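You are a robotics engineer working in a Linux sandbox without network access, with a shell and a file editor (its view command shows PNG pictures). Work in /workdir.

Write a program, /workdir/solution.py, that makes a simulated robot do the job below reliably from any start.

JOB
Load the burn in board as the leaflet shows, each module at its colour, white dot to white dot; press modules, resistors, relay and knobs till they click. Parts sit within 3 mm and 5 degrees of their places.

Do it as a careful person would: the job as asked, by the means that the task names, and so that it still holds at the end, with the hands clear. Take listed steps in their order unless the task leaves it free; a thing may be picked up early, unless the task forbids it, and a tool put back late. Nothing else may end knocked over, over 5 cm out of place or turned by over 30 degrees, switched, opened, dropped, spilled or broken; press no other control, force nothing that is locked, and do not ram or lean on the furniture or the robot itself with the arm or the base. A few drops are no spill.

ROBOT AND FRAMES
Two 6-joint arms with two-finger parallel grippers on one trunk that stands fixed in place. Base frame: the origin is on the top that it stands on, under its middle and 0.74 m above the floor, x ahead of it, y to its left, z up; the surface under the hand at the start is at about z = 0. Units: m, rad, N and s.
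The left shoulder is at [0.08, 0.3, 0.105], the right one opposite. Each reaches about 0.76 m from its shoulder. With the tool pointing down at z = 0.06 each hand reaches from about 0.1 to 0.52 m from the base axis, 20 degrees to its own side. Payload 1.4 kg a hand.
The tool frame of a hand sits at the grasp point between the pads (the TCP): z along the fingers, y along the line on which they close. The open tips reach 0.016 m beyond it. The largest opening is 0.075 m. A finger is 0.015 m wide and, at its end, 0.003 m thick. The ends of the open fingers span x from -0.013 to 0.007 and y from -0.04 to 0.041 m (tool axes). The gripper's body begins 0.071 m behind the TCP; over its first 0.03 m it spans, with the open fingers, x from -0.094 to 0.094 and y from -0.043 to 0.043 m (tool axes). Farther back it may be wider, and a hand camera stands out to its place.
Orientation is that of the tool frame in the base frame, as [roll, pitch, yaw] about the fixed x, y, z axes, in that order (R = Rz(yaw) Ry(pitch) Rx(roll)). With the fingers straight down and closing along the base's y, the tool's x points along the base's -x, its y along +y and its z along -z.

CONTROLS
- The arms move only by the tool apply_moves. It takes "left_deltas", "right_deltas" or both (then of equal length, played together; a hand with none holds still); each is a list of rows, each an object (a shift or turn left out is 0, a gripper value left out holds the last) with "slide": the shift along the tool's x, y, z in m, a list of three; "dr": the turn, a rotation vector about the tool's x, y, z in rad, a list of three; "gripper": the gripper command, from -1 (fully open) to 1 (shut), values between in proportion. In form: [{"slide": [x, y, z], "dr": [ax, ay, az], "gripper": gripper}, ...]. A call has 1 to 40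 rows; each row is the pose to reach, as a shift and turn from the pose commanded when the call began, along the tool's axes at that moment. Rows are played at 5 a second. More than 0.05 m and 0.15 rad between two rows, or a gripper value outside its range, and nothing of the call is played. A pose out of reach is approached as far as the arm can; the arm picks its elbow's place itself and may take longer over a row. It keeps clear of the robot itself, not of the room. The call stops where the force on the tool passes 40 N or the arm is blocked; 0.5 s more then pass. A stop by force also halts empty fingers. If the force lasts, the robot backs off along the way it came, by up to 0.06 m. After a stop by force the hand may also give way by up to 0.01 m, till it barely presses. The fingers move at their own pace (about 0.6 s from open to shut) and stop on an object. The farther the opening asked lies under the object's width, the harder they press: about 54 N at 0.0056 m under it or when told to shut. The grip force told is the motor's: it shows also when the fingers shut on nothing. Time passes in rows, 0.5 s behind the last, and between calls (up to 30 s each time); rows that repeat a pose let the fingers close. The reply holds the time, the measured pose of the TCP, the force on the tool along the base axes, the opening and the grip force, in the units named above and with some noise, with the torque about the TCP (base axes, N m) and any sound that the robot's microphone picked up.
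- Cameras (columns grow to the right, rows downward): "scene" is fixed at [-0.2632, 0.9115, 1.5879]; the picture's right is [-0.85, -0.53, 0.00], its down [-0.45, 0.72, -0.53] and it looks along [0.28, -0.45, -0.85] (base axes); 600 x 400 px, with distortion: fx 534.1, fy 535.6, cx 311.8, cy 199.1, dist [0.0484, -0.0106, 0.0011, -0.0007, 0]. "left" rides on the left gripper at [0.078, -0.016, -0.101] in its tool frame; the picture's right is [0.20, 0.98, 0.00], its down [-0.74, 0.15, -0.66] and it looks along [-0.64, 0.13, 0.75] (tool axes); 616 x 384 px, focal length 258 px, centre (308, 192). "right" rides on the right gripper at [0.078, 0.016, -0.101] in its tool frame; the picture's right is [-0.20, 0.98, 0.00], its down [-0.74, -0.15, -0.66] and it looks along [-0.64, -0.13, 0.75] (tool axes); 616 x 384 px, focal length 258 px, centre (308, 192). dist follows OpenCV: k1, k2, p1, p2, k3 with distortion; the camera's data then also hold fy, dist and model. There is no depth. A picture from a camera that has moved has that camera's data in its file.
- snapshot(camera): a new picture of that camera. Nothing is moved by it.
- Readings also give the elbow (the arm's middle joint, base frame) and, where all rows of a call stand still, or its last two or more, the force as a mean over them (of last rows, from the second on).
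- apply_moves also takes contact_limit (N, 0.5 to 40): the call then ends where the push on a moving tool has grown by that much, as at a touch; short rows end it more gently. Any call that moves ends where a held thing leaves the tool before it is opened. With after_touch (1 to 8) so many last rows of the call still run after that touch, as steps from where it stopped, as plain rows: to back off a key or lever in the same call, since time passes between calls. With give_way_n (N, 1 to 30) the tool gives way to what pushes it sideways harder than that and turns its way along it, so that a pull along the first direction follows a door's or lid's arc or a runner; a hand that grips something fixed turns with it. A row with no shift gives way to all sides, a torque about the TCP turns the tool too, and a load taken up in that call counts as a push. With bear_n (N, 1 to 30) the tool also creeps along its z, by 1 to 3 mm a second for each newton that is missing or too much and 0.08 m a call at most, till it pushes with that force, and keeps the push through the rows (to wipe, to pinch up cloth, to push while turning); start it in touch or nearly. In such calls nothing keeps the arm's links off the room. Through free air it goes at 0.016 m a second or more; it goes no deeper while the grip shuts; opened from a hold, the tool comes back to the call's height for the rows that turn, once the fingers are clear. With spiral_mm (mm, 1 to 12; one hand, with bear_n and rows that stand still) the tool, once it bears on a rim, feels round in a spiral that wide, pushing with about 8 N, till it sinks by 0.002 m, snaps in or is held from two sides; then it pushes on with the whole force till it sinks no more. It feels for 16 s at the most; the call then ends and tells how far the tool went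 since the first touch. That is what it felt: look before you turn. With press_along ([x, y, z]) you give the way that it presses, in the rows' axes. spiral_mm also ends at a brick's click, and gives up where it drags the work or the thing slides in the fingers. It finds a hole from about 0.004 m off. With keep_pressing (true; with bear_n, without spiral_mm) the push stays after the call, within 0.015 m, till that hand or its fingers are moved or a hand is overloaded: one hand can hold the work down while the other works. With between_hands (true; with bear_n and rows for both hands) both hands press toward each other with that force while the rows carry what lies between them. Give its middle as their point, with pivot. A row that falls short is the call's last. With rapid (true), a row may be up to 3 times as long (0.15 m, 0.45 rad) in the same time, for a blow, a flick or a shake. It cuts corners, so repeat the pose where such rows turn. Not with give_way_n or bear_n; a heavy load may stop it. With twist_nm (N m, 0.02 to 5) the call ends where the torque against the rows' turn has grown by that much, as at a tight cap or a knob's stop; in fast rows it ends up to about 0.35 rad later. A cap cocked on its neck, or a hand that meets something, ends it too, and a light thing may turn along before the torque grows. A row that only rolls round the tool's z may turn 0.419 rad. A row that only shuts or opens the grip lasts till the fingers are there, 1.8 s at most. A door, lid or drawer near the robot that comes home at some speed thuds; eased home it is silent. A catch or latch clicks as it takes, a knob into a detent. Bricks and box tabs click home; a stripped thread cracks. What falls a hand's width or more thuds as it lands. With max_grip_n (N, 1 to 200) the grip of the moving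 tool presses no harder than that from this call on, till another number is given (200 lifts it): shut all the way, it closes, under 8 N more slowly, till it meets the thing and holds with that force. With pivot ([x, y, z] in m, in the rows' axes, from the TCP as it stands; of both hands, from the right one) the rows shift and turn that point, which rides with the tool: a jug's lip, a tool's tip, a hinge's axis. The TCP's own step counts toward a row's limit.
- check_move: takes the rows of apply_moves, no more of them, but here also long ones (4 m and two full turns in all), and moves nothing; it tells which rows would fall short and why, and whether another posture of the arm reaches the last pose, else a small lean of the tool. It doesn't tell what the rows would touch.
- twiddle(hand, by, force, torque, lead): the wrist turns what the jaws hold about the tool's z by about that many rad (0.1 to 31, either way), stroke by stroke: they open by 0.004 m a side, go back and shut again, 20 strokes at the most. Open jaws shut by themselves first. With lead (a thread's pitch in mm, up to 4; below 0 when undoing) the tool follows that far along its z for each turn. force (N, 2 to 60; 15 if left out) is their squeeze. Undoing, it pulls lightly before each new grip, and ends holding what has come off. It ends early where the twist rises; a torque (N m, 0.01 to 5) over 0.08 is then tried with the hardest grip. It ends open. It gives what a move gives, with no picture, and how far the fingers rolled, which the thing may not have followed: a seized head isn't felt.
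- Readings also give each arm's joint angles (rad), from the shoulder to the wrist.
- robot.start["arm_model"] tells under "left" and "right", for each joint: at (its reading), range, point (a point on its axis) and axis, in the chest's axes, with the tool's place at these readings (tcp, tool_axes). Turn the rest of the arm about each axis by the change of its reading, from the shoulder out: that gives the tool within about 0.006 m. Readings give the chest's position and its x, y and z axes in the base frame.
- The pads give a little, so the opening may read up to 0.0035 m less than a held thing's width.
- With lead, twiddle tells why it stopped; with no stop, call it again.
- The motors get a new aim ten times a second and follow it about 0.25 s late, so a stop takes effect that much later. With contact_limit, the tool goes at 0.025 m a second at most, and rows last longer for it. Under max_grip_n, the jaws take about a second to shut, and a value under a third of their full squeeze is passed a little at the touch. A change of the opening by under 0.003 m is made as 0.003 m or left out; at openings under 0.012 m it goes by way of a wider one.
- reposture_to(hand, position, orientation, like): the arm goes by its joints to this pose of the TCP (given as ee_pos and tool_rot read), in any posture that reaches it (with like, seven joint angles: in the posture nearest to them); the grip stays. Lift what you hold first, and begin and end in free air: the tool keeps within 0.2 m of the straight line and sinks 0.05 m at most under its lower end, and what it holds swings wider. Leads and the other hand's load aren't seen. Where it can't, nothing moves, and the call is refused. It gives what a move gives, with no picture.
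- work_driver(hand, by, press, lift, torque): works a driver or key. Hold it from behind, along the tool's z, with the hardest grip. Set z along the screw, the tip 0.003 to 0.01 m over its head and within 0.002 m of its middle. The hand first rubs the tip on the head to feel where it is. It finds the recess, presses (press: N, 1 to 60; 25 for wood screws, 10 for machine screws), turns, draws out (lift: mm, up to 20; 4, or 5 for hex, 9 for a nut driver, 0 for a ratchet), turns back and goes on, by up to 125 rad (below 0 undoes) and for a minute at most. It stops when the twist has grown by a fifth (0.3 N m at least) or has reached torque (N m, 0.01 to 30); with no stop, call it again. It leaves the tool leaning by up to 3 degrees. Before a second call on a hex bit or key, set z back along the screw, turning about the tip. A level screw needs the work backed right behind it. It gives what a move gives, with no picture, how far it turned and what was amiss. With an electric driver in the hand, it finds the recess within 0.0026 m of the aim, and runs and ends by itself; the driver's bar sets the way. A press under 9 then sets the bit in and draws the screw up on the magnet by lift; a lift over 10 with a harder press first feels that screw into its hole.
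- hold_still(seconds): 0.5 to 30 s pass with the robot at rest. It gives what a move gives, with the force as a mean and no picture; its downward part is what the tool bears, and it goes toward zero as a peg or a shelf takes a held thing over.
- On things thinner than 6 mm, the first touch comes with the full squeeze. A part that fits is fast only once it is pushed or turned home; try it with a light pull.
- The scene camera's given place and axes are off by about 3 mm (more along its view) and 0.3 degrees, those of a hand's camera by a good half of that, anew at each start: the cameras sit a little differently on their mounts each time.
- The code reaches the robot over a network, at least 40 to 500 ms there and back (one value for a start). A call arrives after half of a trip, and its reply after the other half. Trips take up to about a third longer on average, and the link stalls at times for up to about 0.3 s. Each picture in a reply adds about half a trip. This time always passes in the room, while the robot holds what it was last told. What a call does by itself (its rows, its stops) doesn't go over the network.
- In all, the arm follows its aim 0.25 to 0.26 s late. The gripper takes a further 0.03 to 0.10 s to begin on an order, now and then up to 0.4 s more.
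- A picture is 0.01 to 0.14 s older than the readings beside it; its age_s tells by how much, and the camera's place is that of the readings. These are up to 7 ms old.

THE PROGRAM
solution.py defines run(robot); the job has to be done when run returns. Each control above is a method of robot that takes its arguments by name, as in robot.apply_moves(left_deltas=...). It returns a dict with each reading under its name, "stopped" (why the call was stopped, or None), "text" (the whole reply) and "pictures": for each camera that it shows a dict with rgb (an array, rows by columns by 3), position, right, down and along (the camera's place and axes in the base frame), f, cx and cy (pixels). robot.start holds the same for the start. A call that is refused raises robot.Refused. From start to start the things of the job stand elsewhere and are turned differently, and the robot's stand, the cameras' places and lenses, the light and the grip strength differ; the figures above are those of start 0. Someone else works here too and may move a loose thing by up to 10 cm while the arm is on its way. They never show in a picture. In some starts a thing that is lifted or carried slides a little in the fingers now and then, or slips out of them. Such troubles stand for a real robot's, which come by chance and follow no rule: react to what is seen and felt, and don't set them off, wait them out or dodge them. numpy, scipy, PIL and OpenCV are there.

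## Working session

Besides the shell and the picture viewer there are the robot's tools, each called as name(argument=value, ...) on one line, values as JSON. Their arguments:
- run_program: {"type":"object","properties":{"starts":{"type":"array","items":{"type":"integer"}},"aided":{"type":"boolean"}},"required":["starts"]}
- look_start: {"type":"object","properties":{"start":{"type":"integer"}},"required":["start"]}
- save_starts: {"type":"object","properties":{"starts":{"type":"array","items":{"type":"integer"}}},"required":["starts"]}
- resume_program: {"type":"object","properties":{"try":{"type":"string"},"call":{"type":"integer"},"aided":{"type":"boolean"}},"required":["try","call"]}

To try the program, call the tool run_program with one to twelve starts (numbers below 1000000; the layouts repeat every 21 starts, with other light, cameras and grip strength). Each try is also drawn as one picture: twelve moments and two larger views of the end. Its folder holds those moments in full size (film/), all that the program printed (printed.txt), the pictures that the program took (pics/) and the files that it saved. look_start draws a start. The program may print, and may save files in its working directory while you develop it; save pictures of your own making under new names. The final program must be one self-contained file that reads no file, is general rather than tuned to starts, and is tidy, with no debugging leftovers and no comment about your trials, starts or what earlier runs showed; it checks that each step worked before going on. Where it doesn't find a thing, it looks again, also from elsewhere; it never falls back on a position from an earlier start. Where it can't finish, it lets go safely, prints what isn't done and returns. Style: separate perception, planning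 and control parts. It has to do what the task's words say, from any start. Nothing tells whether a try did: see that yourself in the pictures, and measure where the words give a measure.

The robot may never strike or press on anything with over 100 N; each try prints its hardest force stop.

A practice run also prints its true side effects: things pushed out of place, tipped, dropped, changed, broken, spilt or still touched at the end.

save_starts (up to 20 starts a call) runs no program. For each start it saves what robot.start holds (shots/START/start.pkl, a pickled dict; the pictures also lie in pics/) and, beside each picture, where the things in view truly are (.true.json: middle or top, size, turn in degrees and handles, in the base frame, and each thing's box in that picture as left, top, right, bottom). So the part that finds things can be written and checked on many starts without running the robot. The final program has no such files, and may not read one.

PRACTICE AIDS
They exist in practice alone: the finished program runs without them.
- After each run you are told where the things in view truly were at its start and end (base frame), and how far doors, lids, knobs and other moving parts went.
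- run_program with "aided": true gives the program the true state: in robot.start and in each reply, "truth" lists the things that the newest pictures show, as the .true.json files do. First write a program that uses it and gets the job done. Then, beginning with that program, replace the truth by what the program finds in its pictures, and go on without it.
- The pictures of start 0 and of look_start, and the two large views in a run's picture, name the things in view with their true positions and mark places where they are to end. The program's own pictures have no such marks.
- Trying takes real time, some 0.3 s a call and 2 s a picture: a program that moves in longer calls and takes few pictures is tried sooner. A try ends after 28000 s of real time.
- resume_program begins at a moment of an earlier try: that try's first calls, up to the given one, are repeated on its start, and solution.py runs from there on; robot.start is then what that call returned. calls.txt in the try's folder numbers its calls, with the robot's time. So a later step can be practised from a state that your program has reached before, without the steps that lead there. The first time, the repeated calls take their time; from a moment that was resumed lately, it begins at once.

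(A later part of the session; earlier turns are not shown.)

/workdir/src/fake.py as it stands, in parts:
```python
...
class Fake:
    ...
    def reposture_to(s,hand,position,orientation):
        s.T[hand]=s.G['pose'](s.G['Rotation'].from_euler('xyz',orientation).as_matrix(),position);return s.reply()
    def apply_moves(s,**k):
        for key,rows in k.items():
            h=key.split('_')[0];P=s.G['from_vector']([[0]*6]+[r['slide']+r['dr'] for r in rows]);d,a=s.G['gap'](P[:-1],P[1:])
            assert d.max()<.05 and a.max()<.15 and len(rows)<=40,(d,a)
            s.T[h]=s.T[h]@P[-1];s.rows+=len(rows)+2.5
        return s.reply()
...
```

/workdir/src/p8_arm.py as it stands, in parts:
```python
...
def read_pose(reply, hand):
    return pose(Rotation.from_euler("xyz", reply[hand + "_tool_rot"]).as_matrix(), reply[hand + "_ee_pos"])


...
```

```bash
cd /workdir; cat src/p3_kinematics.py; cat tmp/dg.sh; tmp/dg.sh 020_start58 355 395 | cut -c1-4500
```

```text
# ======================================================================================
# Kinematics
# ======================================================================================

JOINT_LOW = np.array([-2.5, -1.53, 0.035, -1.535, -1.535, -2.059])
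JOINT_HIGH = np.array([2.5, 2.059, 3.054, 1.535, 1.535, 2.059])
SHOULDER, UPPER_ARM, FOREARM, WRIST = 0.02, 0.264, (0.245, 0.06), 0.074
LINKS = [((0, 0, 0), 2, 0.0), ((SHOULDER, 0, 0), 1, 0.0), ((0, 0, UPPER_ARM), 1, -np.pi / 2),
         ((FOREARM[0], 0, FOREARM[1]), 1, -np.pi / 2), ((0, 0, -WRIST), 0, 0.0), ((0, 0, 0), 2, 0.0)]
DOWN = np.diag([-1.0, 1, -1, 1])
WRIST_TO_TOOL = shift(-0.044, 0, -0.1663) @ DOWN
ARM_BASE = {hand: np.array([0.06, 0.3 * SIDE[hand], 0.105]) for hand in HANDS}
CAMERA_MOUNT = {"left": from_vector([0.078, -0.016, -0.1012, -0.599, -0.4875, 1.304]),
                "right": from_vector([0.0777, 0.016, -0.102, -0.514, -0.632, 1.690])}


def chain(hand, angles):
    """The tool's pose, a point on each joint's axis and the axes, for one set of angles or a stack."""
    T, points, axes = pose(None, ARM_BASE[hand]), [], []
    for k, (offset, axis, zero) in enumerate(LINKS):
        T = T @ pose(None, offset) @ turn(axis, angles[..., k] + zero)
        points.append(T[..., :3, 3])
        axes.append(T[..., :3, axis])
    return T @ WRIST_TO_TOOL, np.stack(points, -2), np.stack(axes, -2)


def joint_angles(hand, T):
    """The angles that give a tool pose with the elbow up; NaN where it is too far."""
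    wrist = T @ inverse(WRIST_TO_TOOL)
    centre = wrist[..., :3, 3] - ARM_BASE[hand]
    pan = heading(centre)
    M = turn(2, -pan) @ wrist
    pitch = np.arctan2(M[..., 0, 2], M[..., 2, 2])
    out = np.hypot(centre[..., 0], centre[..., 1]) - SHOULDER + WRIST * np.sin(pitch)
    high = centre[..., 2] + WRIST * np.cos(pitch)
    forearm = np.hypot(*FOREARM)
    cosine = (out ** 2 + high ** 2 - UPPER_ARM ** 2 - forearm ** 2) / (2 * UPPER_ARM * forearm)
    bend = np.arccos(np.where(np.abs(cosine) < 0.99, cosine, np.nan))
    lift = np.arctan2(out, high) - np.arctan2(forearm * np.sin(bend), UPPER_ARM + forearm * cosine)
    elbow = bend + np.arctan2(FOREARM[1], FOREARM[0])
    return np.stack([pan, lift, elbow, pitch - lift - elbow + np.pi, np.arcsin(np.clip(-M[..., 1, 2], -1, 1)),
                     np.arctan2(M[..., 1, 0], M[..., 1, 1])], axis=-1)


def joint_room(angles):
    """How far the angles are from the nearest limit; an outstretched elbow counts as one."""
    room = np.minimum(angles - JOINT_LOW, JOINT_HIGH - angles).min(-1)
    return np.nan_to_num(np.minimum(room, (angles[..., 2] - 0.5) / 4), nan=-1)


def body_room(hand, angles):
    """How much farther the hand is from its own arm's base and upper arm than the robot wants it to be."""
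    tool, joints, _ = chain(hand, angles)
    points = apply(tool, np.array([CAMERA_MOUNT[hand][:3, 3], (-0.03, 0, -0.05), (-0.044, 0, -0.13)]))
    inward, rooms = ramp(-SIDE[hand] * angles[..., :1], 0.6, 1.0), []
    for a, b, wanted in ((joints[..., :1, :] * (1, 1, 0), joints[..., :1, :], mm(96, 120, 105) + 20 * MM * inward),
                         (joints[..., 1:2, :], joints[..., 2:3, :], mm(75, 112, 92))):
        share = np.clip(((points - a) * (b - a)).sum(-1) / np.square(b - a).sum(-1), 0, 1)
        rooms.append((np.linalg.norm(points - a - share[..., None] * (b - a), axis=-1) - wanted).min(-1))
    return np.nan_to_num(np.minimum(*rooms), nan=-1)


def point_jacobian(hand, angles, point):
    """How a point that rides with the tool moves for each joint, one row a joint."""
    _, points, axes = chain(hand, angles)
    return np.cross(axes, point[..., None, :] - points)


def weight_torques(hand, angles):
    """Roughly the torque that the arm's own weight puts on each joint."""
    tool, points, axes = chain(hand, angles)
    upper, fore, wrist = ((points[..., k, :] + points[..., k + 1, :]) / 2 for k in (1, 2, 3))
    gripper = (tool @ (-0.04, 0, -0.09, 1))[..., :3]
    masses = [(1.2, upper, 1), (1.0, fore, 2), (0.45, wrist, 3), (0.4, points[..., 4, :], 4), (0.7, gripper, 5)]
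    return sum(-9.81 * mass * np.cross(axes, centre[..., None, :] - points)[..., 2] * (np.arange(6) <= last)
               for mass, centre, last in masses)


def arm_shape(hand, angles, with_hand=True):
    """Rough solids round an arm's links."""
    tool, points, axes = chain(hand, angles)
    shape = Shape()
    for a, b in zip(points[1:3], points[2:4]):
        along = unit(b - a)
        frame = 0.042 * np.array([along, axes[1], np.cross(along, axes[1])])
        shape.solid([(b if u > 0 else a) + (u, v, w) @ frame for u, v, w in itertools.product((-1, 1), repeat=3)])
    if with_hand:
        shape.solid(apply(tool, mm(*itertools.product((-100, 105), (-65, 65), (-270, 18)))))
    return shape


class Calibration:
    """How an arm truly stands for given readings.

    The rows of terms are: each joint's zero error, its give per N m, its backlash, and small moves of
    the arm's base and of its flange. sense tells which way each joint last turned, from -1 to 1.
    """

    USUAL = np.array([[0] * 6, [0, 1, 2, 10, 10, 0], [-2.5, -1, -1, -1, -2, -1], [0] * 6, [0] * 6]) * 1e-3
    SPREAD = np.array([[30, 30, 30, 50, 50, 50], [1, 1, 2, 6, 6, 1], [1.5] * 6, [1, 1, 1, 2, 2, 2],
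                       [0.5, 0.5, 0.5, 3, 3, 3]]) * 1e-3

    def __init__(self, hand):
        self.hand = hand
        self.terms = self.USUAL.copy()
        self.shunned = []

    def dislike(self, angles):
        """For each posture, how many of those in which something went wrong lie near it."""
        return sum((np.abs(angles - shunned).max(-1) < 0.25 for shunned in self.shunned), np.zeros(angles.shape[:-1]))

    def slack(self, weight, sense):
        return self.terms[0] + self.terms[1] * weight + self.terms[2] * sense

    def ends(self):
        base = pose(None, ARM_BASE[self.hand])
        return base @ from_vector(self.terms[3]) @ inverse(base), from_vector(self.terms[4])

    def tool(self, angles, sense=0.0, weight=None):
        weight = weight_torques(self.hand, angles) if weight is None else weight
        base, flange = self.ends()
        return base @ chain(self.hand, angles + self.slack(weight, sense))[0] @ flange

    def angles(self, T, sense=0.0):
        """The readings at which the tool truly has this pose."""
        base, flange = self.ends()
        true = joint_angles(self.hand, inverse(base) @ T @ inverse(flange))
        return true - self.slack(weight_torques(self.hand, true), sense)


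@dataclass
class Sighting:
    """The board's pose in a tool's frame, with the arm's readings at that moment."""
    hand: str
    angles: np.ndarray
    sense: np.ndarray
    board: np.ndarray
    whitening: np.ndarray


def calibrate(calibrations, sightings, board, rounds=3):
    """Fits both arms' terms and the level board's pose to all sightings; returns the board's pose."""
    state = np.concatenate([[*board[:3, 3], heading(board[:3, 0])]] + [calibrations[h].terms.ravel() for h in HANDS])
    usual = np.concatenate([state[:2], [BOARD_TOP, state[3]]] + [Calibration.USUAL.ravel()] * 2)
    scale = np.concatenate([[1, 1, 0.1 * MM, 10]] + [Calibration.SPREAD.ravel()] * 2)
    groups = []
    for hand in HANDS:
        own = [s for s in sightings if s.hand == hand]
        if own:
            angles, sense, seen, whitening = (np.array([getattr(s, name) for s in own])
                                              for name in ("angles", "sense", "board", "whitening"))
            groups.append((hand, angles, sense, weight_torques(hand, angles), seen, whitening))

    def misses(x):
        for hand, terms in zip(HANDS, x[4:].reshape(2, 5, 6)):
            calibrations[hand].terms = terms
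        back = inverse(planar(x[0], x[1], x[3], x[2]))
        return np.concatenate([(whitening @ to_vector(back @ calibrations[hand].tool(a, s, w) @ seen)[..., None])[..., 0]
                               for hand, a, s, w, seen, whitening in groups])

    for k in range(rounds):
        miss = misses(state)
        trust = np.repeat(1 / (1 + np.square(miss).mean(1) / (4.0 * 8 ** (rounds - 1 - k))), 6)
        J = np.array([(misses(state + step) - miss).ravel() for step in np.eye(len(state)) * 1e-6]).T / 1e-6
        state = state - np.linalg.solve(J.T @ (J * trust[:, None]) + np.diag(scale ** -2),
                                        J.T @ (trust * miss.ravel()) + (state - usual) / scale ** 2)
    misses(state)
    return planar(state[0], state[1], state[3], state[2])
#!/bin/bash
# dg.sh run lo hi : compact diag
awk -v a=${2:-0} -v b=${3:-99999} '$1>=a && $1<=b' runs/$1/diag.txt | grep -v "lined up\|survey\|call apply\|pressed" | sed 's/ SAID//; s/ the / /g; s/pick /P /; s/down at/D/; s/ cost / c/; s/ final / f/; s/let go for practice/DROP/; s/ tilt / t/; s/ module/M/g; s/resistor/R/g; s/is not where it was/GONE/; s/: clicked 1 home 1/ OK/; s/ at / /; s/  */ /g; s/0\.\([0-9][0-9][0-9]\)/\1/g; s/ [lh][01]\.[0-9][0-9][+-].*//' | cut -c1-70 | uniq | paste -sd'|'
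357 P relay right 169 -137 016 t0>0 w22 c1.4 f1|361 relay 1: DROP|365 search relay -> 1|368 relay 1: right arm fell short: row 27 (row 27: arm would meet robo|371 relay 1: right arm fell short: row 9 (row 9: arm would meet robot'|373 relay 1: right arm fell short: row 9 (row 9: arm would meet robot'|376 relay 1: left arm fell short: row 29 (row 29: arm would meet robot|385 P relay left 077 -186 011 t30>50 w22 c5.4 f0|385 relay 1: left arm fell short: row 1 (row 1: arm would meet robot's|386 blueM 1: left arm fell short: row 1 (row 1: arm would meet robot's|387 blueM 1: left arm fell short: row 1 (row 1: arm would meet robot's|388 blueM 1: left arm fell short: row 1 (row 1: arm would meet robot's|389 blueM 1: left arm fell short: row 1 (row 1: arm would meet robot's|390 blueM 1: left arm fell short: row 1 (row 1: arm would meet robot's|391 blueM 1: left arm fell short: row 1 (row 1: arm would meet robot's|392 blueM 1: left arm fell short: row 1 (row 1: arm would meet robot's|393 redM 1: left arm fell short: row 1 (row 1: arm would meet robot's |394 redM 1: left arm fell short: row 1 (row 1: arm would meet robot's |395 redM 1: left arm fell short: row 1 (row 1: arm would meet robot's 
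```

```bash
cd /workdir; grep -n "meet" runs/020_start58/diag.txt | head -8 | cut -c1-400; cat tmp/q17.py; python tmp/q17.py 020_start58:365:376; ls runs/020_start58 runs/020_start58/film | head -40; grep -n "def things" -A25 src/p5_perceive.py; grep -n "ROBOT\|def unseen_shape\|RAIL\|MAST" -A3 src/p2_models.py | head -50
```

```text
50:368    call apply_moves {'right hand out of reach, approached as far as the arm can': "row 27 (row 27: the arm would meet the robot's body; short by 0.012 m and 0.122 rad)"}
51:368 SAID relay 1: the right arm fell short: row 27 (row 27: the arm would meet the robot's body; short by 0.012 m and 0.122 rad)
52:371    call apply_moves {'right hand out of reach, approached as far as the arm can': "row 9 (row 9: the arm would meet the robot's body; short by 0.019 m and 0.035 rad)"}
53:371 SAID relay 1: the right arm fell short: row 9 (row 9: the arm would meet the robot's body; short by 0.019 m and 0.035 rad)
54:373    call apply_moves {'right hand out of reach, approached as far as the arm can': "row 9 (row 9: the arm would meet the robot's body; short by 0.019 m and 0.035 rad)"}
55:373 SAID relay 1: the right arm fell short: row 9 (row 9: the arm would meet the robot's body; short by 0.019 m and 0.035 rad)
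56:376    call apply_moves {'left hand out of reach, approached as far as the arm can': "row 29 (row 29: the arm would meet the robot's body; short by 0.006 m and 0.017 rad)"}
57:376 SAID relay 1: the left arm fell short: row 29 (row 29: the arm would meet the robot's body; short by 0.006 m and 0.017 rad)
import sys;sys.path.insert(0,'/workdir/src')
from dev import *
run,lo,hi=sys.argv[1].split(':');L=loadlog(run);C={e['n']:e for e in L['log'] if e['kind']=='call'}
for e in L['log']:
    if e['kind']=='send' and int(lo)<=e['n']<=int(hi):
        T=e['tool'];r=C[e['n']]['reply'];ends,rest=hand_points(e['hand'],round(e['opening']/MM));P=apply(T,rest);k=P[:,2].argmin()
        print(e['n'],e['by'],e['angles'].round(2),'lead',((e['commands'][-1]-e['angles'])*1e3).round(),'z',T[:3,2].round(2),'y',T[:3,1].round(2),'F',np.round(e['force']),'M',r[e['hand']+'_torque'],'low rest',(P[k]/MM).round())
    if e['kind']=='fit' and int(lo)<=e['n']<=int(hi): print(e['n'],(e['camera']@e['pose']).round(3)[:3].tolist())
365 [[0.055, 0.0, -0.998, 0.072], [0.998, -0.001, 0.055, -0.184], [-0.001, -1.0, -0.0, 0.01]]
366 follow [1.21 0.06 1.92 1.43 0.33 1.64] lead [  4.  10. -14.  14.  -9.  14.] z [-0.43 -0.11 -0.9 ] y [-0.34 -0.9   0.28] F [-0. -3. -1.] M [0.07, -0.03, -0.06] low rest [154. -64.  88.]
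367 [[0.044, -0.002, -0.999, 0.072], [0.999, 0.003, 0.044, -0.183], [0.003, -1.0, 0.002, 0.011]]
368 follow [ 0.76 -0.17  2.31  1.23  0.25 -0.39] lead [ -51.   57.  130.   12.   73. -233.] z [-0.37  0.04 -0.93] y [-0.23  0.96  0.13] F [-1.  1.  1.] M [0.0, -0.04, 0.03] low rest [ 143. -195.   67.]
369 follow [ 0.76 -0.2   2.25  1.34  0.26 -0.4 ] lead [  5. -19. -28.  12.  -2.  12.] z [-0.38  0.04 -0.93] y [-0.22  0.97  0.13] F [ 2. -0. -2.] M [-0.01, -0.05, 0.04] low rest [ 140. -196.   91.]
371 follow [ 0.72 -0.22  2.36  1.35  0.31 -0.61] lead [   1.  110.   82. -134.   -4.  -11.] z [-0.47  0.03 -0.88] y [0.03 1.   0.02] F [ 0. -0.  1.] M [-0.02, 0.05, 0.04] low rest [ 109. -212.   80.]
373 follow [ 0.72 -0.22  2.36  1.36  0.32 -0.61] lead [   4.  108.   87. -141.  -13.  -11.] z [-0.48  0.04 -0.88] y [0.04 1.   0.03] F [ 0. -1.  1.] M [0.01, 0.07, -0.01] low rest [ 109. -210.   82.]
375 follow [-0.36 -0.64  2.15  1.36  0.    0.01] lead [  1.   7. -20. -19. -14.   2.] z [ 0.23 -0.08 -0.97] y [0.4  0.91 0.03] F [-1.  2. -2.] M [0.07, 0.05, -0.02] low rest [ 151. -361.  156.]
376 follow [-1.34  0.61  1.3   1.06 -0.66 -1.55] lead [-15.  26. -10. -22. -22. -24.] z [-0.54 -0.3  -0.79] y [ 0.22 -0.95  0.21] F [-0.  6. -1.] M [0.04, -0.02, 0.06] low rest [  97. -151.   68.]
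runs/020_start58:
calls.txt
diag.txt
film
film.png
log.pkl
pics
printed.txt
solution.py

runs/020_start58/film:
00_0s.png
01_33s.png
02_82s.png
03_114s.png
04_188s.png
05_234s.png
06_342s.png
07_425s.png
08_611s.png
09_762s.png
10_989s.png
11_1082s.png
218:def unseen_shape(slack=0.0):
219-    """Where parts and the leaflet may stand as long as they have not been found."""
220-    shape = Shape()
221-    shape.block(rectangle(0, 0, 1.2, 1.6), 0, 0.06)
```

```bash
cd /workdir; sed -n 195,255p src/p2_models.py; cat src/p5_perceive.py | sed -n 1,114p
```

```text
def stand_shape():
    """The robot's own mast and bases."""
    shape = Shape()
    shape.block(circle(0.015, 0, 0.055, 8), 0, 0.09)
    shape.block(circle(0.01, 0, 0.035, 8), 0, 0.6)
    for side in (-1, 1):
        shape.block(circle(0.06, 0.3 * side, 0.045, 8), 0, 0.15)
        shape.block(rectangle(0.06, 0.3 * side, 0.08, 0.205), 0, 0.004)
    return shape


@lru_cache(maxsize=None)
def surroundings_shape(slack=0.0):
    """The wall and the neighbours' gear, from the middle of the bench; slack is how well that is known."""
    shape = Shape()
    shape.block(rectangle(BENCH_BACK + 0.2 - slack, 0, 0.4, 2), 0, 1.0)
    for side in (-1, 1):
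        shape.block(rectangle(0, (BENCH_SIDE + 0.25 - slack) * side, 1.2, 0.5), 0, 0.085)
        shape.block(rectangle(0.3 - slack, (BENCH_SIDE + 0.26 - slack) * side, 0.5, 0.5), 0, 0.4)
    return shape


def unseen_shape(slack=0.0):
    """Where parts and the leaflet may stand as long as they have not been found."""
    shape = Shape()
    shape.block(rectangle(0, 0, 1.2, 1.6), 0, 0.06)
    shape.solid([(x - slack, y, z) for y in (-0.32 - slack, 0.32 + slack)
                 for x, z in ((0.16, 0), (0.25, 0.32), (0.5, 0.32), (0.5, 0))])
    return shape


def leaflet_shape():
    """The leaflet on its stand; x runs back from the middle of its lower edge."""
    shape = Shape()
    shape.solid([(x, y, z) for y in mm(-210, 210) for x, z in mm((0, 0), (0, 5), (149, 263), (165, 263), (165, 0))])
    lean, y = np.array([0.5, 0, 0.866]), np.arange(-205, 206, 10)
    sheet = [(up, across, 1) for up in (4, 12) for across in y]
    sheet += [(up, side * across, sign) for up in (4, 12, 25) for side in (-1, 1)
              for across, sign in ((198, 4), (206, 4), (216, -4), (226, -4))]
    for up, across, weight in sheet:
        shape.paint("white", [mm(0, across, 5) + lean * up * MM], UP, weight)
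    for x in (-6, -14):
        shape.paint("white", np.c_[x + 0 * y, y, 0 * y] * MM, UP, -1)
    return shape


def mat_shape():
    shape = Shape()
    shape.block(rectangle(*mm(0, 0, 252, 172)), 0, MAT_TOP)
    x, y = np.mgrid[-140:141:10, -100:101:10].reshape(2, -1)
    inside = (np.abs(x) < 125) & (np.abs(y) < 85)
    for part, weight in ((inside, 1), (~inside, -1)):
        shape.paint("pink", np.c_[x * MM, y * MM, MAT_TOP + 0 * x][part], UP, weight)
    return shape


BOARD, LEAFLET, MAT, STAND = board_shape(), leaflet_shape(), mat_shape(), stand_shape()
RESISTOR, RELAY, RED_MODULE, BLUE_MODULE, SINK, KNOB = part_kinds()
MODULES = (RED_MODULE, BLUE_MODULE)
KINDS = (SINK, *MODULES, RELAY, RESISTOR, KNOB)


class HandView(View):
    """A picture from a hand's camera, with the readings of its arm."""

    def __init__(self, picture, arm, angles):
        self.picture, self.arm, self.hand = picture, arm, arm.hand
        self.angles, self.sense, self.opening = angles, arm.sense.copy(), arm.opening
        self.renew()

    def renew(self):
        """Takes the colour balance and the camera's pose from what is now known of the arm."""
        self.mount = self.arm.mount
        super().__init__(self.picture, self.arm.gain, hand_shape(round(self.opening / MM)), inverse(self.mount))
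        self.place()

    def place(self):
        self.tool = self.arm.calibration.tool(self.angles, self.sense)
        self.camera = self.tool @ self.mount


def colour_balance(views):
    """The gains that give the bench its usual colour in a camera's pictures."""
    points = bench_grid(0.01)[12:50, 22:-22].reshape(-1, 3)
    colours = np.vstack([sample(view.picture["rgb"], view.project(points[view.sees(points)])) for view in views])
    red, green, blue = colours.T.astype(float)
    bench = colours[(blue > 0.97 * red) & (blue > 0.97 * green) & (blue < 1.9 * red) & (blue > 45)]
    return BENCH_COLOUR / np.median(bench, axis=0) if len(bench) > 100 else np.ones(3)


def fit_mount(views):
    """Where the camera sits on the tool, from the outline of the open fingers, which alone stay sharp in a blend of its pictures."""
    nominal, fingers = inverse(CAMERA_MOUNT[views[0].hand]), Shape()
    fingers.edges = hand_shape(WIDEST / MM).edges
    prior = adjoint(nominal).T @ spread(*mm(2.5, 2.5, 3.5, 3, 3, 3)) @ adjoint(nominal)
    blend = View(dict(views[0].picture, rgb=np.mean([view.picture["rgb"] for view in views], axis=0, dtype=np.float32)))
    starts = pose(None, mm(*itertools.product((-4, 0, 4), (-4, 0, 4), range(-12, 13, 4)))) @ nominal
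    fits = [fit_edges(blend, fingers, start, prior, reaches=(7, 5, 3, 2, 1.5, 1.5), anchor=nominal) for start in starts]
    best = max(fits, key=lambda fit: fit.quality)
    return inverse(best.pose if best.quality > 0.55 else nominal)


def bench_grid(cell):
    """Level points all over the bench, in rows along x and columns along y."""
    x, y = np.mgrid[-0.02:0.78:cell, -0.62:0.62:cell]
    return np.stack([x, y, 0 * x], axis=-1)


def from_above(view, maps, grid, height):
    """Some of a view's maps, laid on a level grid at this height."""
    local = apply(inverse(view.camera), grid + height * UP)
    uv = view.pixels(local)
    return np.array([sample(image, uv) for image in maps]) * (local[..., 2] > 0.03)


def camera_doubt(T, shift_sigma, turn_sigma):
    """Moves in the frame of a thing, at T in the camera's frame, that stand for errors of the camera's pose."""
    return adjoint(inverse(T)) @ np.diag([shift_sigma] * 3 + [turn_sigma] * 3)


def board_is_sure(fit, least=70):
    return fit.quality > 0.52 and fit.count > least


def search_board(view, shape, guess, slack, blockers=None):
    """Fits the board near a guess, in the camera's frame, that may be off by slack times a few millimetres."""
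    def fit_from(start, reaches):
        return fit_edges(view, shape, start, spread(*[0.02] * 3, *[0.2] * 3), blockers, reaches)

    root = np.hstack([np.diag([2 * MM, 2 * MM, 0, 0, 0, 0.006])[:, [0, 1, 5]], camera_doubt(guess, MM, 0.007)]) * slack
    rng, best = np.random.default_rng(0), fit_from(guess, (4, 3, 2, 1.5))
    for attempt in range(6):
        if best.quality > 0.72:
            break
        start = guess @ from_vector(root @ rng.standard_normal(9) * 0.7 * (attempt > 0))
        near = search_pose(view, shape, start, root, rounds=12, count=160, blurs=(5, 3, 2, 1))
        best = max(best, fit_from(near, (5, 4, 3, 2, 1.5, 1.5)), key=lambda fit: fit.quality)
    if slack > 2 and board_is_sure(best):
        others = [fit_from(best.pose @ shift(x), (2, 1.5)) for x in (COLUMNS[:2] - COLUMNS[1::-1])]
        best = max([best] + others, key=lambda fit: fit.quality)
    return best


def find_board(view, shape):
    """Seeks the board all over the bench in one picture; gives its fit, or None."""
    cell, size = 6 * MM, 29
    grid = bench_grid(cell)
    tops = {colour: rows[rows[:, 5] > 0.5] for colour, rows in shape.patches.items()}
    seen = {colour: from_above(view, [view.evidence(colour, 2.0)], grid, BOARD_TOP + rows[:, 2].mean())[0]
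            for colour, rows in tops.items() if len(rows)}
    peaks = []
    for yaw in np.arange(0, 360, 6) * DEG:
        score = 0
        for colour in seen:
            cells = np.round(apply(turn(2, yaw), tops[colour][:, :3])[:, :2] / cell).astype(int) + size
            kernel = np.zeros((2 * size + 1, 2 * size + 1), np.float32)
            np.add.at(kernel, tuple(cells.T), tops[colour][:, 6])
            score = score + cv2.filter2D(seen[colour], -1, kernel, borderType=cv2.BORDER_CONSTANT)
        peaks.append((score.max(), *grid.reshape(-1, 3)[score.argmax(), :2], yaw))
    best = max(peaks)
    if best[0] < 0.12 * sum(rows[:, 6].sum() for rows in tops.values()):
        return None
    opposite = max(peak for peak in peaks if np.cos(peak[3] - best[3]) < -0.9)
    fits = [search_board(view, shape, inverse(view.camera) @ planar(x, y, yaw, BOARD_TOP), 4) for _, x, y, yaw in (best, opposite)]
    best = max(fits, key=lambda fit: fit.quality)
    return best if best.quality > 0.68 and best.count > 400 else None


def sighting(view, fit):
    """What a fit of the board tells about its arm, allowing for what the arm's model cannot hold."""
    seen = view.mount @ fit.pose
    doubt = camera_doubt(seen, 0.4 * MM, 0.0015)
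    covariance = 4 * np.linalg.inv(fit.information + spread(*[0.1] * 6)) + doubt @ doubt.T
    return Sighting(view.hand, view.angles, view.sense, seen, np.linalg.inv(np.linalg.cholesky(covariance)))
```

View /workdir/runs/020_start58/film/11_1082s.png

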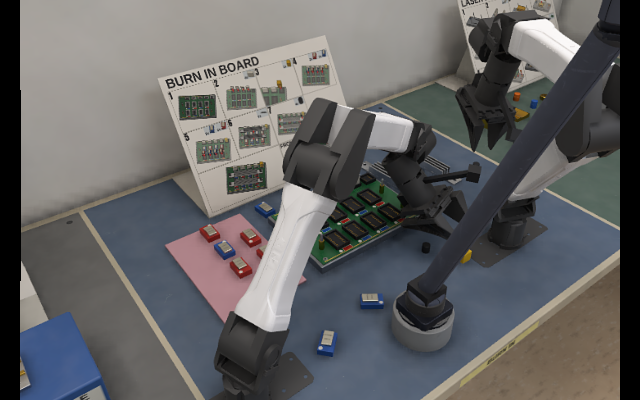

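```bash
cd /workdir; cat mk.sh; sed -n 1,94p src/devwrap.py; sed -n 383,390p runs/020_start58/calls.txt | cut -c1-250
```

```text
#!/bin/bash
# mk.sh [extra main]  -> solution.py with development logging
cd /workdir; cat src/p[0-9]*.py $@ src/devwrap.py > solution.py; python -c "import ast;ast.parse(open('solution.py').read())"


# ---- development logging (not part of the final program) ----
import pickle as _pickle, time as _time, traceback as _tb, builtins as _bi
_LOG = []; _OUT = []; _SAID = []
def _note(kind, **k): _LOG.append(dict(kind=kind, **k))
def _diag(*a): _OUT.append('%d ' % _R.n + ' '.join(str(x) for x in a))
def print(*a, **k): _diag('SAID', *a); _SAID.append(' '.join(str(x) for x in a)[:70])
class _Robot:
    def __init__(s, r): s._r = r; s.start = r.start; s.Refused = r.Refused; s.n = 0; s.t = 0; s.pics = 0
    def __getattr__(s, name):
        f = getattr(s._r, name)
        def call(**k):
            s.n += 1
            try: r = f(**k)
            except s.Refused as e:
                _diag('   REFUSED', name, e); _note('refused', name=name, args=k, text=str(e)); raise
            c = {a: b for a, b in r.items() if a not in ('pictures',)}
            c['pictures'] = {a: dict(p, rgb=cv2.imencode('.png', p['rgb'])[1]) for a, p in (r.get('pictures') or {}).items()}
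            if 'left_ee_pos' in r: s.last = r
            s.pics += len(c['pictures']); s.t = r.get('time_s', s.t)
            odd = {a: b for a, b in r.items() if not a.startswith(('left_', 'right_', 'chest', 'time', 'text', 'truth', 'pictures', 'taken', 'left joints allow', 'right joints allow', 'stops so far', 'stopped in')) and b}
            if odd and odd != {'heard': 'snap'}: _diag('   call', name, str(odd)[:260])
            _note('call', name=name, args=k, reply=c, n=s.n)
            return r
        return call
_run = run
_snapshot = Arm.snapshot
def _snap(arm):
    v = _snapshot(arm); v.n = arm.robot.n
    _note('view', n=v.n, hand=v.hand, angles=v.angles, sense=v.sense, opening=v.opening, mount=v.mount, gain=arm.gain, by=_tb.extract_stack()[-3].name, terms=arm.calibration.terms.copy())
    return v
Arm.snapshot = _snap
_send = Arm.send
def _sendlog(arm, commands, *a, **k):
    before = dict(angles=arm.angles.copy(), command=arm.command.copy(), sense=arm.sense.copy())
    try: _send(arm, commands, *a, **k)
    finally: _note('send', n=arm.robot.n, hand=arm.hand, before=before, commands=np.array(commands), angles=arm.angles.copy(), force=_R.last[arm.hand + '_ft_force'], by=_tb.extract_stack()[-2].name, tool=arm.tool, opening=arm.opening)
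Arm.send = _sendlog
_FITS = []
def _watch(name):
    f = globals()[name]
    def g(*a, **k):
        r = f(*a, **k)
        v = [x for x in a if isinstance(x, View)][0]
        kind = [x.name if isinstance(x, Kind) else x.kind.name for x in a if isinstance(x, (Kind, Part))]
        _note('fit', f=name, n=v.n, what=kind and kind[0], pose=r.pose, quality=r.quality, match=r.match, count=r.count, camera=v.camera)
        _FITS.append('%s%.2f%+.1f' % (name.split('_')[1][0], r.quality, r.match) if name != 'fit_loaded_board' else 'B%.2f/%d' % (r.quality, r.count))
        return r
    globals()[name] = g
for _n in ('refit_loose', 'fit_held', 'fit_loaded_board', 'fit_seated'): _watch(_n)
def _state(job):
    s = job.scene
    return dict(board=s.board, leaflet=s.leaflet, mat=s.mat, bench=s.bench, parts=[(p.kind.name, p.pose, p.merit, p.seated) for p in s.parts], allvotes=[p.votes for p in s.parts],
                terms={h: a.calibration.terms.copy() for h, a in job.arms.items()}, angles={h: a.angles for h, a in job.arms.items()}, shunned={h: list(a.calibration.shunned) for h, a in job.arms.items()})
_plan = Job.plan
def _planlog(job, part, seat, *a):
    t = _plan(job, part, seat, *a)
    _note('plan', n=_R.n, seat=seat and seat.name, seatpose=seat and seat.pose, transfer=t and dict(vars(t)), votes=part.votes, part=job.scene.parts.index(part), **_state(job))
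    if t is None: _diag('  no plan', part.kind.name, part.pose[:3, 3].round(3))
    return t
Job.plan = _planlog
def _tilt(T): return '%.0f' % (np.arccos(np.clip(-T[2, 2], -1, 1)) / DEG)
_STAT = dict(moves=0, tries=0, taps=0, searches=0)
def _wrap(cls, name, text):
    f = getattr(cls, name)
    def g(job, *a, **k):
        n = _R.n; r = None
        try:
            r = f(job, *a, **k); return r
        finally:
            s = text(job, r, n, *a)
            if s: _diag(s, *_FITS[-8:]); _FITS.clear()
    setattr(cls, name, g)
def _count(k): _STAT[k] += 1; return ''
_wrap(Job, 'pick', lambda j, r, n, arm, part, seen, t: _count('moves') + ' pick %s %s at %.3f %.3f %.3f tilt %s>%s w%.0f cost %.1f final %d' % (part.kind.name, arm.hand, *seen[:3, 3], _tilt(t.source @ t.grip), _tilt(t.target @ t.grip), t.width / MM, t.cost, t.final))
_wrap(Job, 'set_down', lambda j, r, n, arm, part, t: '  down at %.3f %.3f' % tuple(t.target[:2, 3]))
_wrap(Job, 'line_up', lambda j, r, n, arm, part, held, in_board, foot: _count('tries') + '  lined up' + ('' if r is None else ' held moved %.1fmm %.1fdeg, board off %.1fmm' % (gap(held, r[0])[0] / MM, gap(held, r[0])[1] / DEG, gap(j.scene.board @ in_board, r[1] @ in_board)[0] / MM)))
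_wrap(Arm, 'press', lambda a, r, n, *x: '  pressed %d steps' % (_R.n - n - 1))
_wrap(Job, 'confirm', lambda j, r, n, arm, part, seat, clicked: '%s: clicked %d home %d' % (seat.name, clicked, part.seated))
_wrap(Job, 'tap', lambda j, r, n, *a: _count('taps') + '  tap %s' % r)
_wrap(Rover, 'search', lambda j, r, n, kind, *a: _count('searches') + '  search %s -> %d' % (kind.name, j.count(kind)))
_wrap(Rover, 'survey', lambda j, r, n: _note('survey', n=_R.n, **_state(j)) or 'survey %d parts, least merit %.2f' % (len(j.scene.parts), min([p.merit for p in j.scene.parts] + [9])))
def run(robot):
    global _R
    np.set_printoptions(precision=3, suppress=True, linewidth=200)
    _R = _Robot(robot); t = _time.process_time()
    try: _run(_R)
    except Exception: _bi.print(_tb.format_exc()[-600:]); raise
    finally:
        _bi.print('calls', _R.n, 'pics', _R.pics, 'sim %.0f' % _R.t, 'cpu %.0f' % (_time.process_time() - t), _STAT, 'said', len(_SAID), _SAID[:3], _SAID[3:][-1:])
        open('diag.txt', 'w').write('\n'.join(_OUT) + '\n')
        _pickle.dump(dict(start=robot.start, log=_LOG), open('log.pkl', 'wb'))
_wrap(Rover, 'notice_newcomers', lambda j, r, n, *a: r and '  NEWCOMER %s %s %.2f' % (j.scene.parts[-1].kind.name, j.scene.parts[-1].pose[:3, 3], j.scene.parts[-1].merit))
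383 893.9 s apply_moves
384 895.0 s apply_moves
385 895.9 s apply_moves
386 896.8 s apply_moves
387 897.6 s apply_moves
388 898.5 s apply_moves
389 899.4 s apply_moves
390 900.3 s apply_moves
```

```bash
cd /workdir; cat > src/exp10.py <<'E'


def _run2(robot):
    import builtins
    P = builtins.print
    T = read_pose(robot.start, "left")
    P(T.round(3)[:3].tolist())
    def chk(name, d):
        r = robot.check_move(left_deltas=[{"slide": (T[:3, :3].T @ np.array(d)).tolist()}])
        P(name, r["text"][:200].replace("\n", " "))
    for name, d in dict(up2=(0,0,.002), up10=(0,0,.01), up25=(0,0,.025), up45=(0,0,.045), up100=(0,0,.1), x10=(.01,0,0), x30=(.03,0,0), mx=(-.02,0,0), y10=(0,.01,0), y30=(0,.03,0), my=(0,-.02,0), back=-0.04*T[:3,2]).items():
        chk(name, d)
    r = robot.apply_moves(left_deltas=[{"slide": (T[:3, :3].T @ np.array((0.02, 0, 0.03))).tolist()}] * 3)
    P(r["text"][:300], r["left_ee_pos"])
    T = read_pose(r, "left")
    try:
        r = robot.reposture_to(hand="left", position=(T[:3, 3] + (0.03, 0, 0.05)).tolist(), orientation=r["left_tool_rot"])
        P('reposture', r["left_ee_pos"], r["stopped"])
    except robot.Refused as e:
        P('refused', e)
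run = _run2
E
./mk.sh src/exp10.py
```

```text
(no output)
```

resume_program(try="020_start58", call=386, aided=true)

```text
start 58: the program ran to its end; ended at 901 s after 14 calls; force stops 0; side effects: none; picture: runs/021_start58/film.png
truly, at the start (base frame, m): heat sink middle [0.332, -0.258, 0.011], turned 5.0 degrees; heat sink middle [0.37, -0.369, 0.011], turned 3.0 degrees; red hybrid module middle [0.298, 0.175, 0.015], turned -90.0 degrees; blue hybrid module middle [0.091, 0.031, 0.009], turned -36.0 degrees; blue hybrid module middle [0.361, 0.175, 0.015], turned 90.0 degrees; red hybrid module middle [0.361, 0.117, 0.015], turned -90.0 degrees; blue hybrid module middle [0.431, 0.042, 0.009], turned 96.0 degrees; red hybrid module middle [0.424, 0.175, 0.015], turned 90.0 degrees; blue hybrid module middle [0.066, 0.148, 0.009], turned -138.0 degrees; red hybrid module middle [0.298, 0.117, 0.015], turned -90.0 degrees; load resistor middle [0.312, 0.267, 0.01], turned -1.0 degrees; load resistor middle [0.427, -0.019, 0.006], turned -83.0 degrees; load resistor middle [0.437, -0.068, 0.006], turned -157.0 degrees; load resistor middle [0.13, -0.072, 0.006], turned 100.0 degrees; push knob middle [0.132, -0.144, 0.009], turned -12.0 degrees; push knob middle [0.267, -0.452, 0.009], turned 56.0 degrees
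truly, at the end (base frame, m): heat sink middle [0.332, -0.258, 0.011], turned 5.0 degrees; heat sink middle [0.37, -0.369, 0.011], turned 3.0 degrees; red hybrid module middle [0.299, 0.175, 0.015], turned -90.0 degrees; blue hybrid module middle [0.091, 0.031, 0.009], turned -36.0 degrees; blue hybrid module middle [0.363, 0.175, 0.015], turned 90.0 degrees; red hybrid module middle [0.362, 0.117, 0.015], turned -90.0 degrees; blue hybrid module middle [0.431, 0.042, 0.009], turned 96.0 degrees; red hybrid module middle [0.425, 0.175, 0.015], turned 90.0 degrees; blue hybrid module middle [0.066, 0.148, 0.009], turned -138.0 degrees; red hybrid module middle [0.299, 0.117, 0.015], turned -90.0 degrees; load resistor middle [0.368, -0.152, 0.038], turned -90.0 degrees; load resistor middle [0.368, -0.104, 0.038], turned -90.0 degrees; push knob middle [0.131, -0.145, 0.009], turned -12.0 degrees; push knob middle [0.267, -0.452, 0.009], turned 56.0 degrees; push knob middle [0.168, -0.225, 0.009], turned -30.0 degrees; push knob middle [0.439, -0.113, 0.009], turned -114.0 degrees
[[-0.793, -0.226, -0.566, 0.092], [-0.072, 0.957, -0.281, -0.17], [0.605, -0.182, -0.775, 0.069]]
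up2 every row is in reach
up10 left hand would fall short: row 1 (row 1: the arm would meet the robot's body; short by 0.01 m and 0.0 rad; no clear posture reaches the last pose from here; it does with the tool turned by [-0.209, -
up25 left hand would fall short: row 1 (row 1: the arm would meet the robot's body; short by 0.025 m and 0.0 rad; no clear posture reaches the last pose from here; it does with the tool turned by [-0.209, 
up45 left hand would fall short: row 1 (row 1: the arm would meet the robot's body; short by 0.046 m and 0.0 rad; another posture of the arm reaches the last pose)
up100 left hand would fall short: row 1 (row 1: the arm would meet the robot's body; short by 0.101 m and 0.0 rad; another posture of the arm reaches the last pose)
x10 every row is in reach
x30 every row is in reach
mx left hand would fall short: row 1 (row 1: the arm would meet the robot's body; short by 0.02 m and 0.0 rad; no clear posture reaches the last pose from here)
y10 every row is in reach
y30 every row is in reach
my left hand would fall short: row 1 (row 1: the arm would meet the robot's body; short by 0.02 m and 0.0 rad; no clear posture reaches the last pose from here)
back every row is in reach
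time_s: 900.0
left_ee_pos: [0.116, -0.173, 0.0775]
left_tool_rot: [-2.948, -0.601, -3.002]
left_ft_force: [-3.6, 5.1, -0.7]
left_mean force: [-3.33, 4.71, -0.34]
left_torque: [-0.05, 0.05, 0.02]
left_opening: 0.0417
left_grip_force: 0.0
left_joint angles: [1.171, 0.78, 0.0, 1.155, 1.154, 0.946, 1.38 [0.116, -0.173, 0.0775]
reposture [0.1477, -0.1795, 0.1373] None
calls 14 pics 0 sim 901 cpu 0 {'moves': 0, 'tries': 0, 'taps': 0, 'searches': 0} said 0 [] []
```

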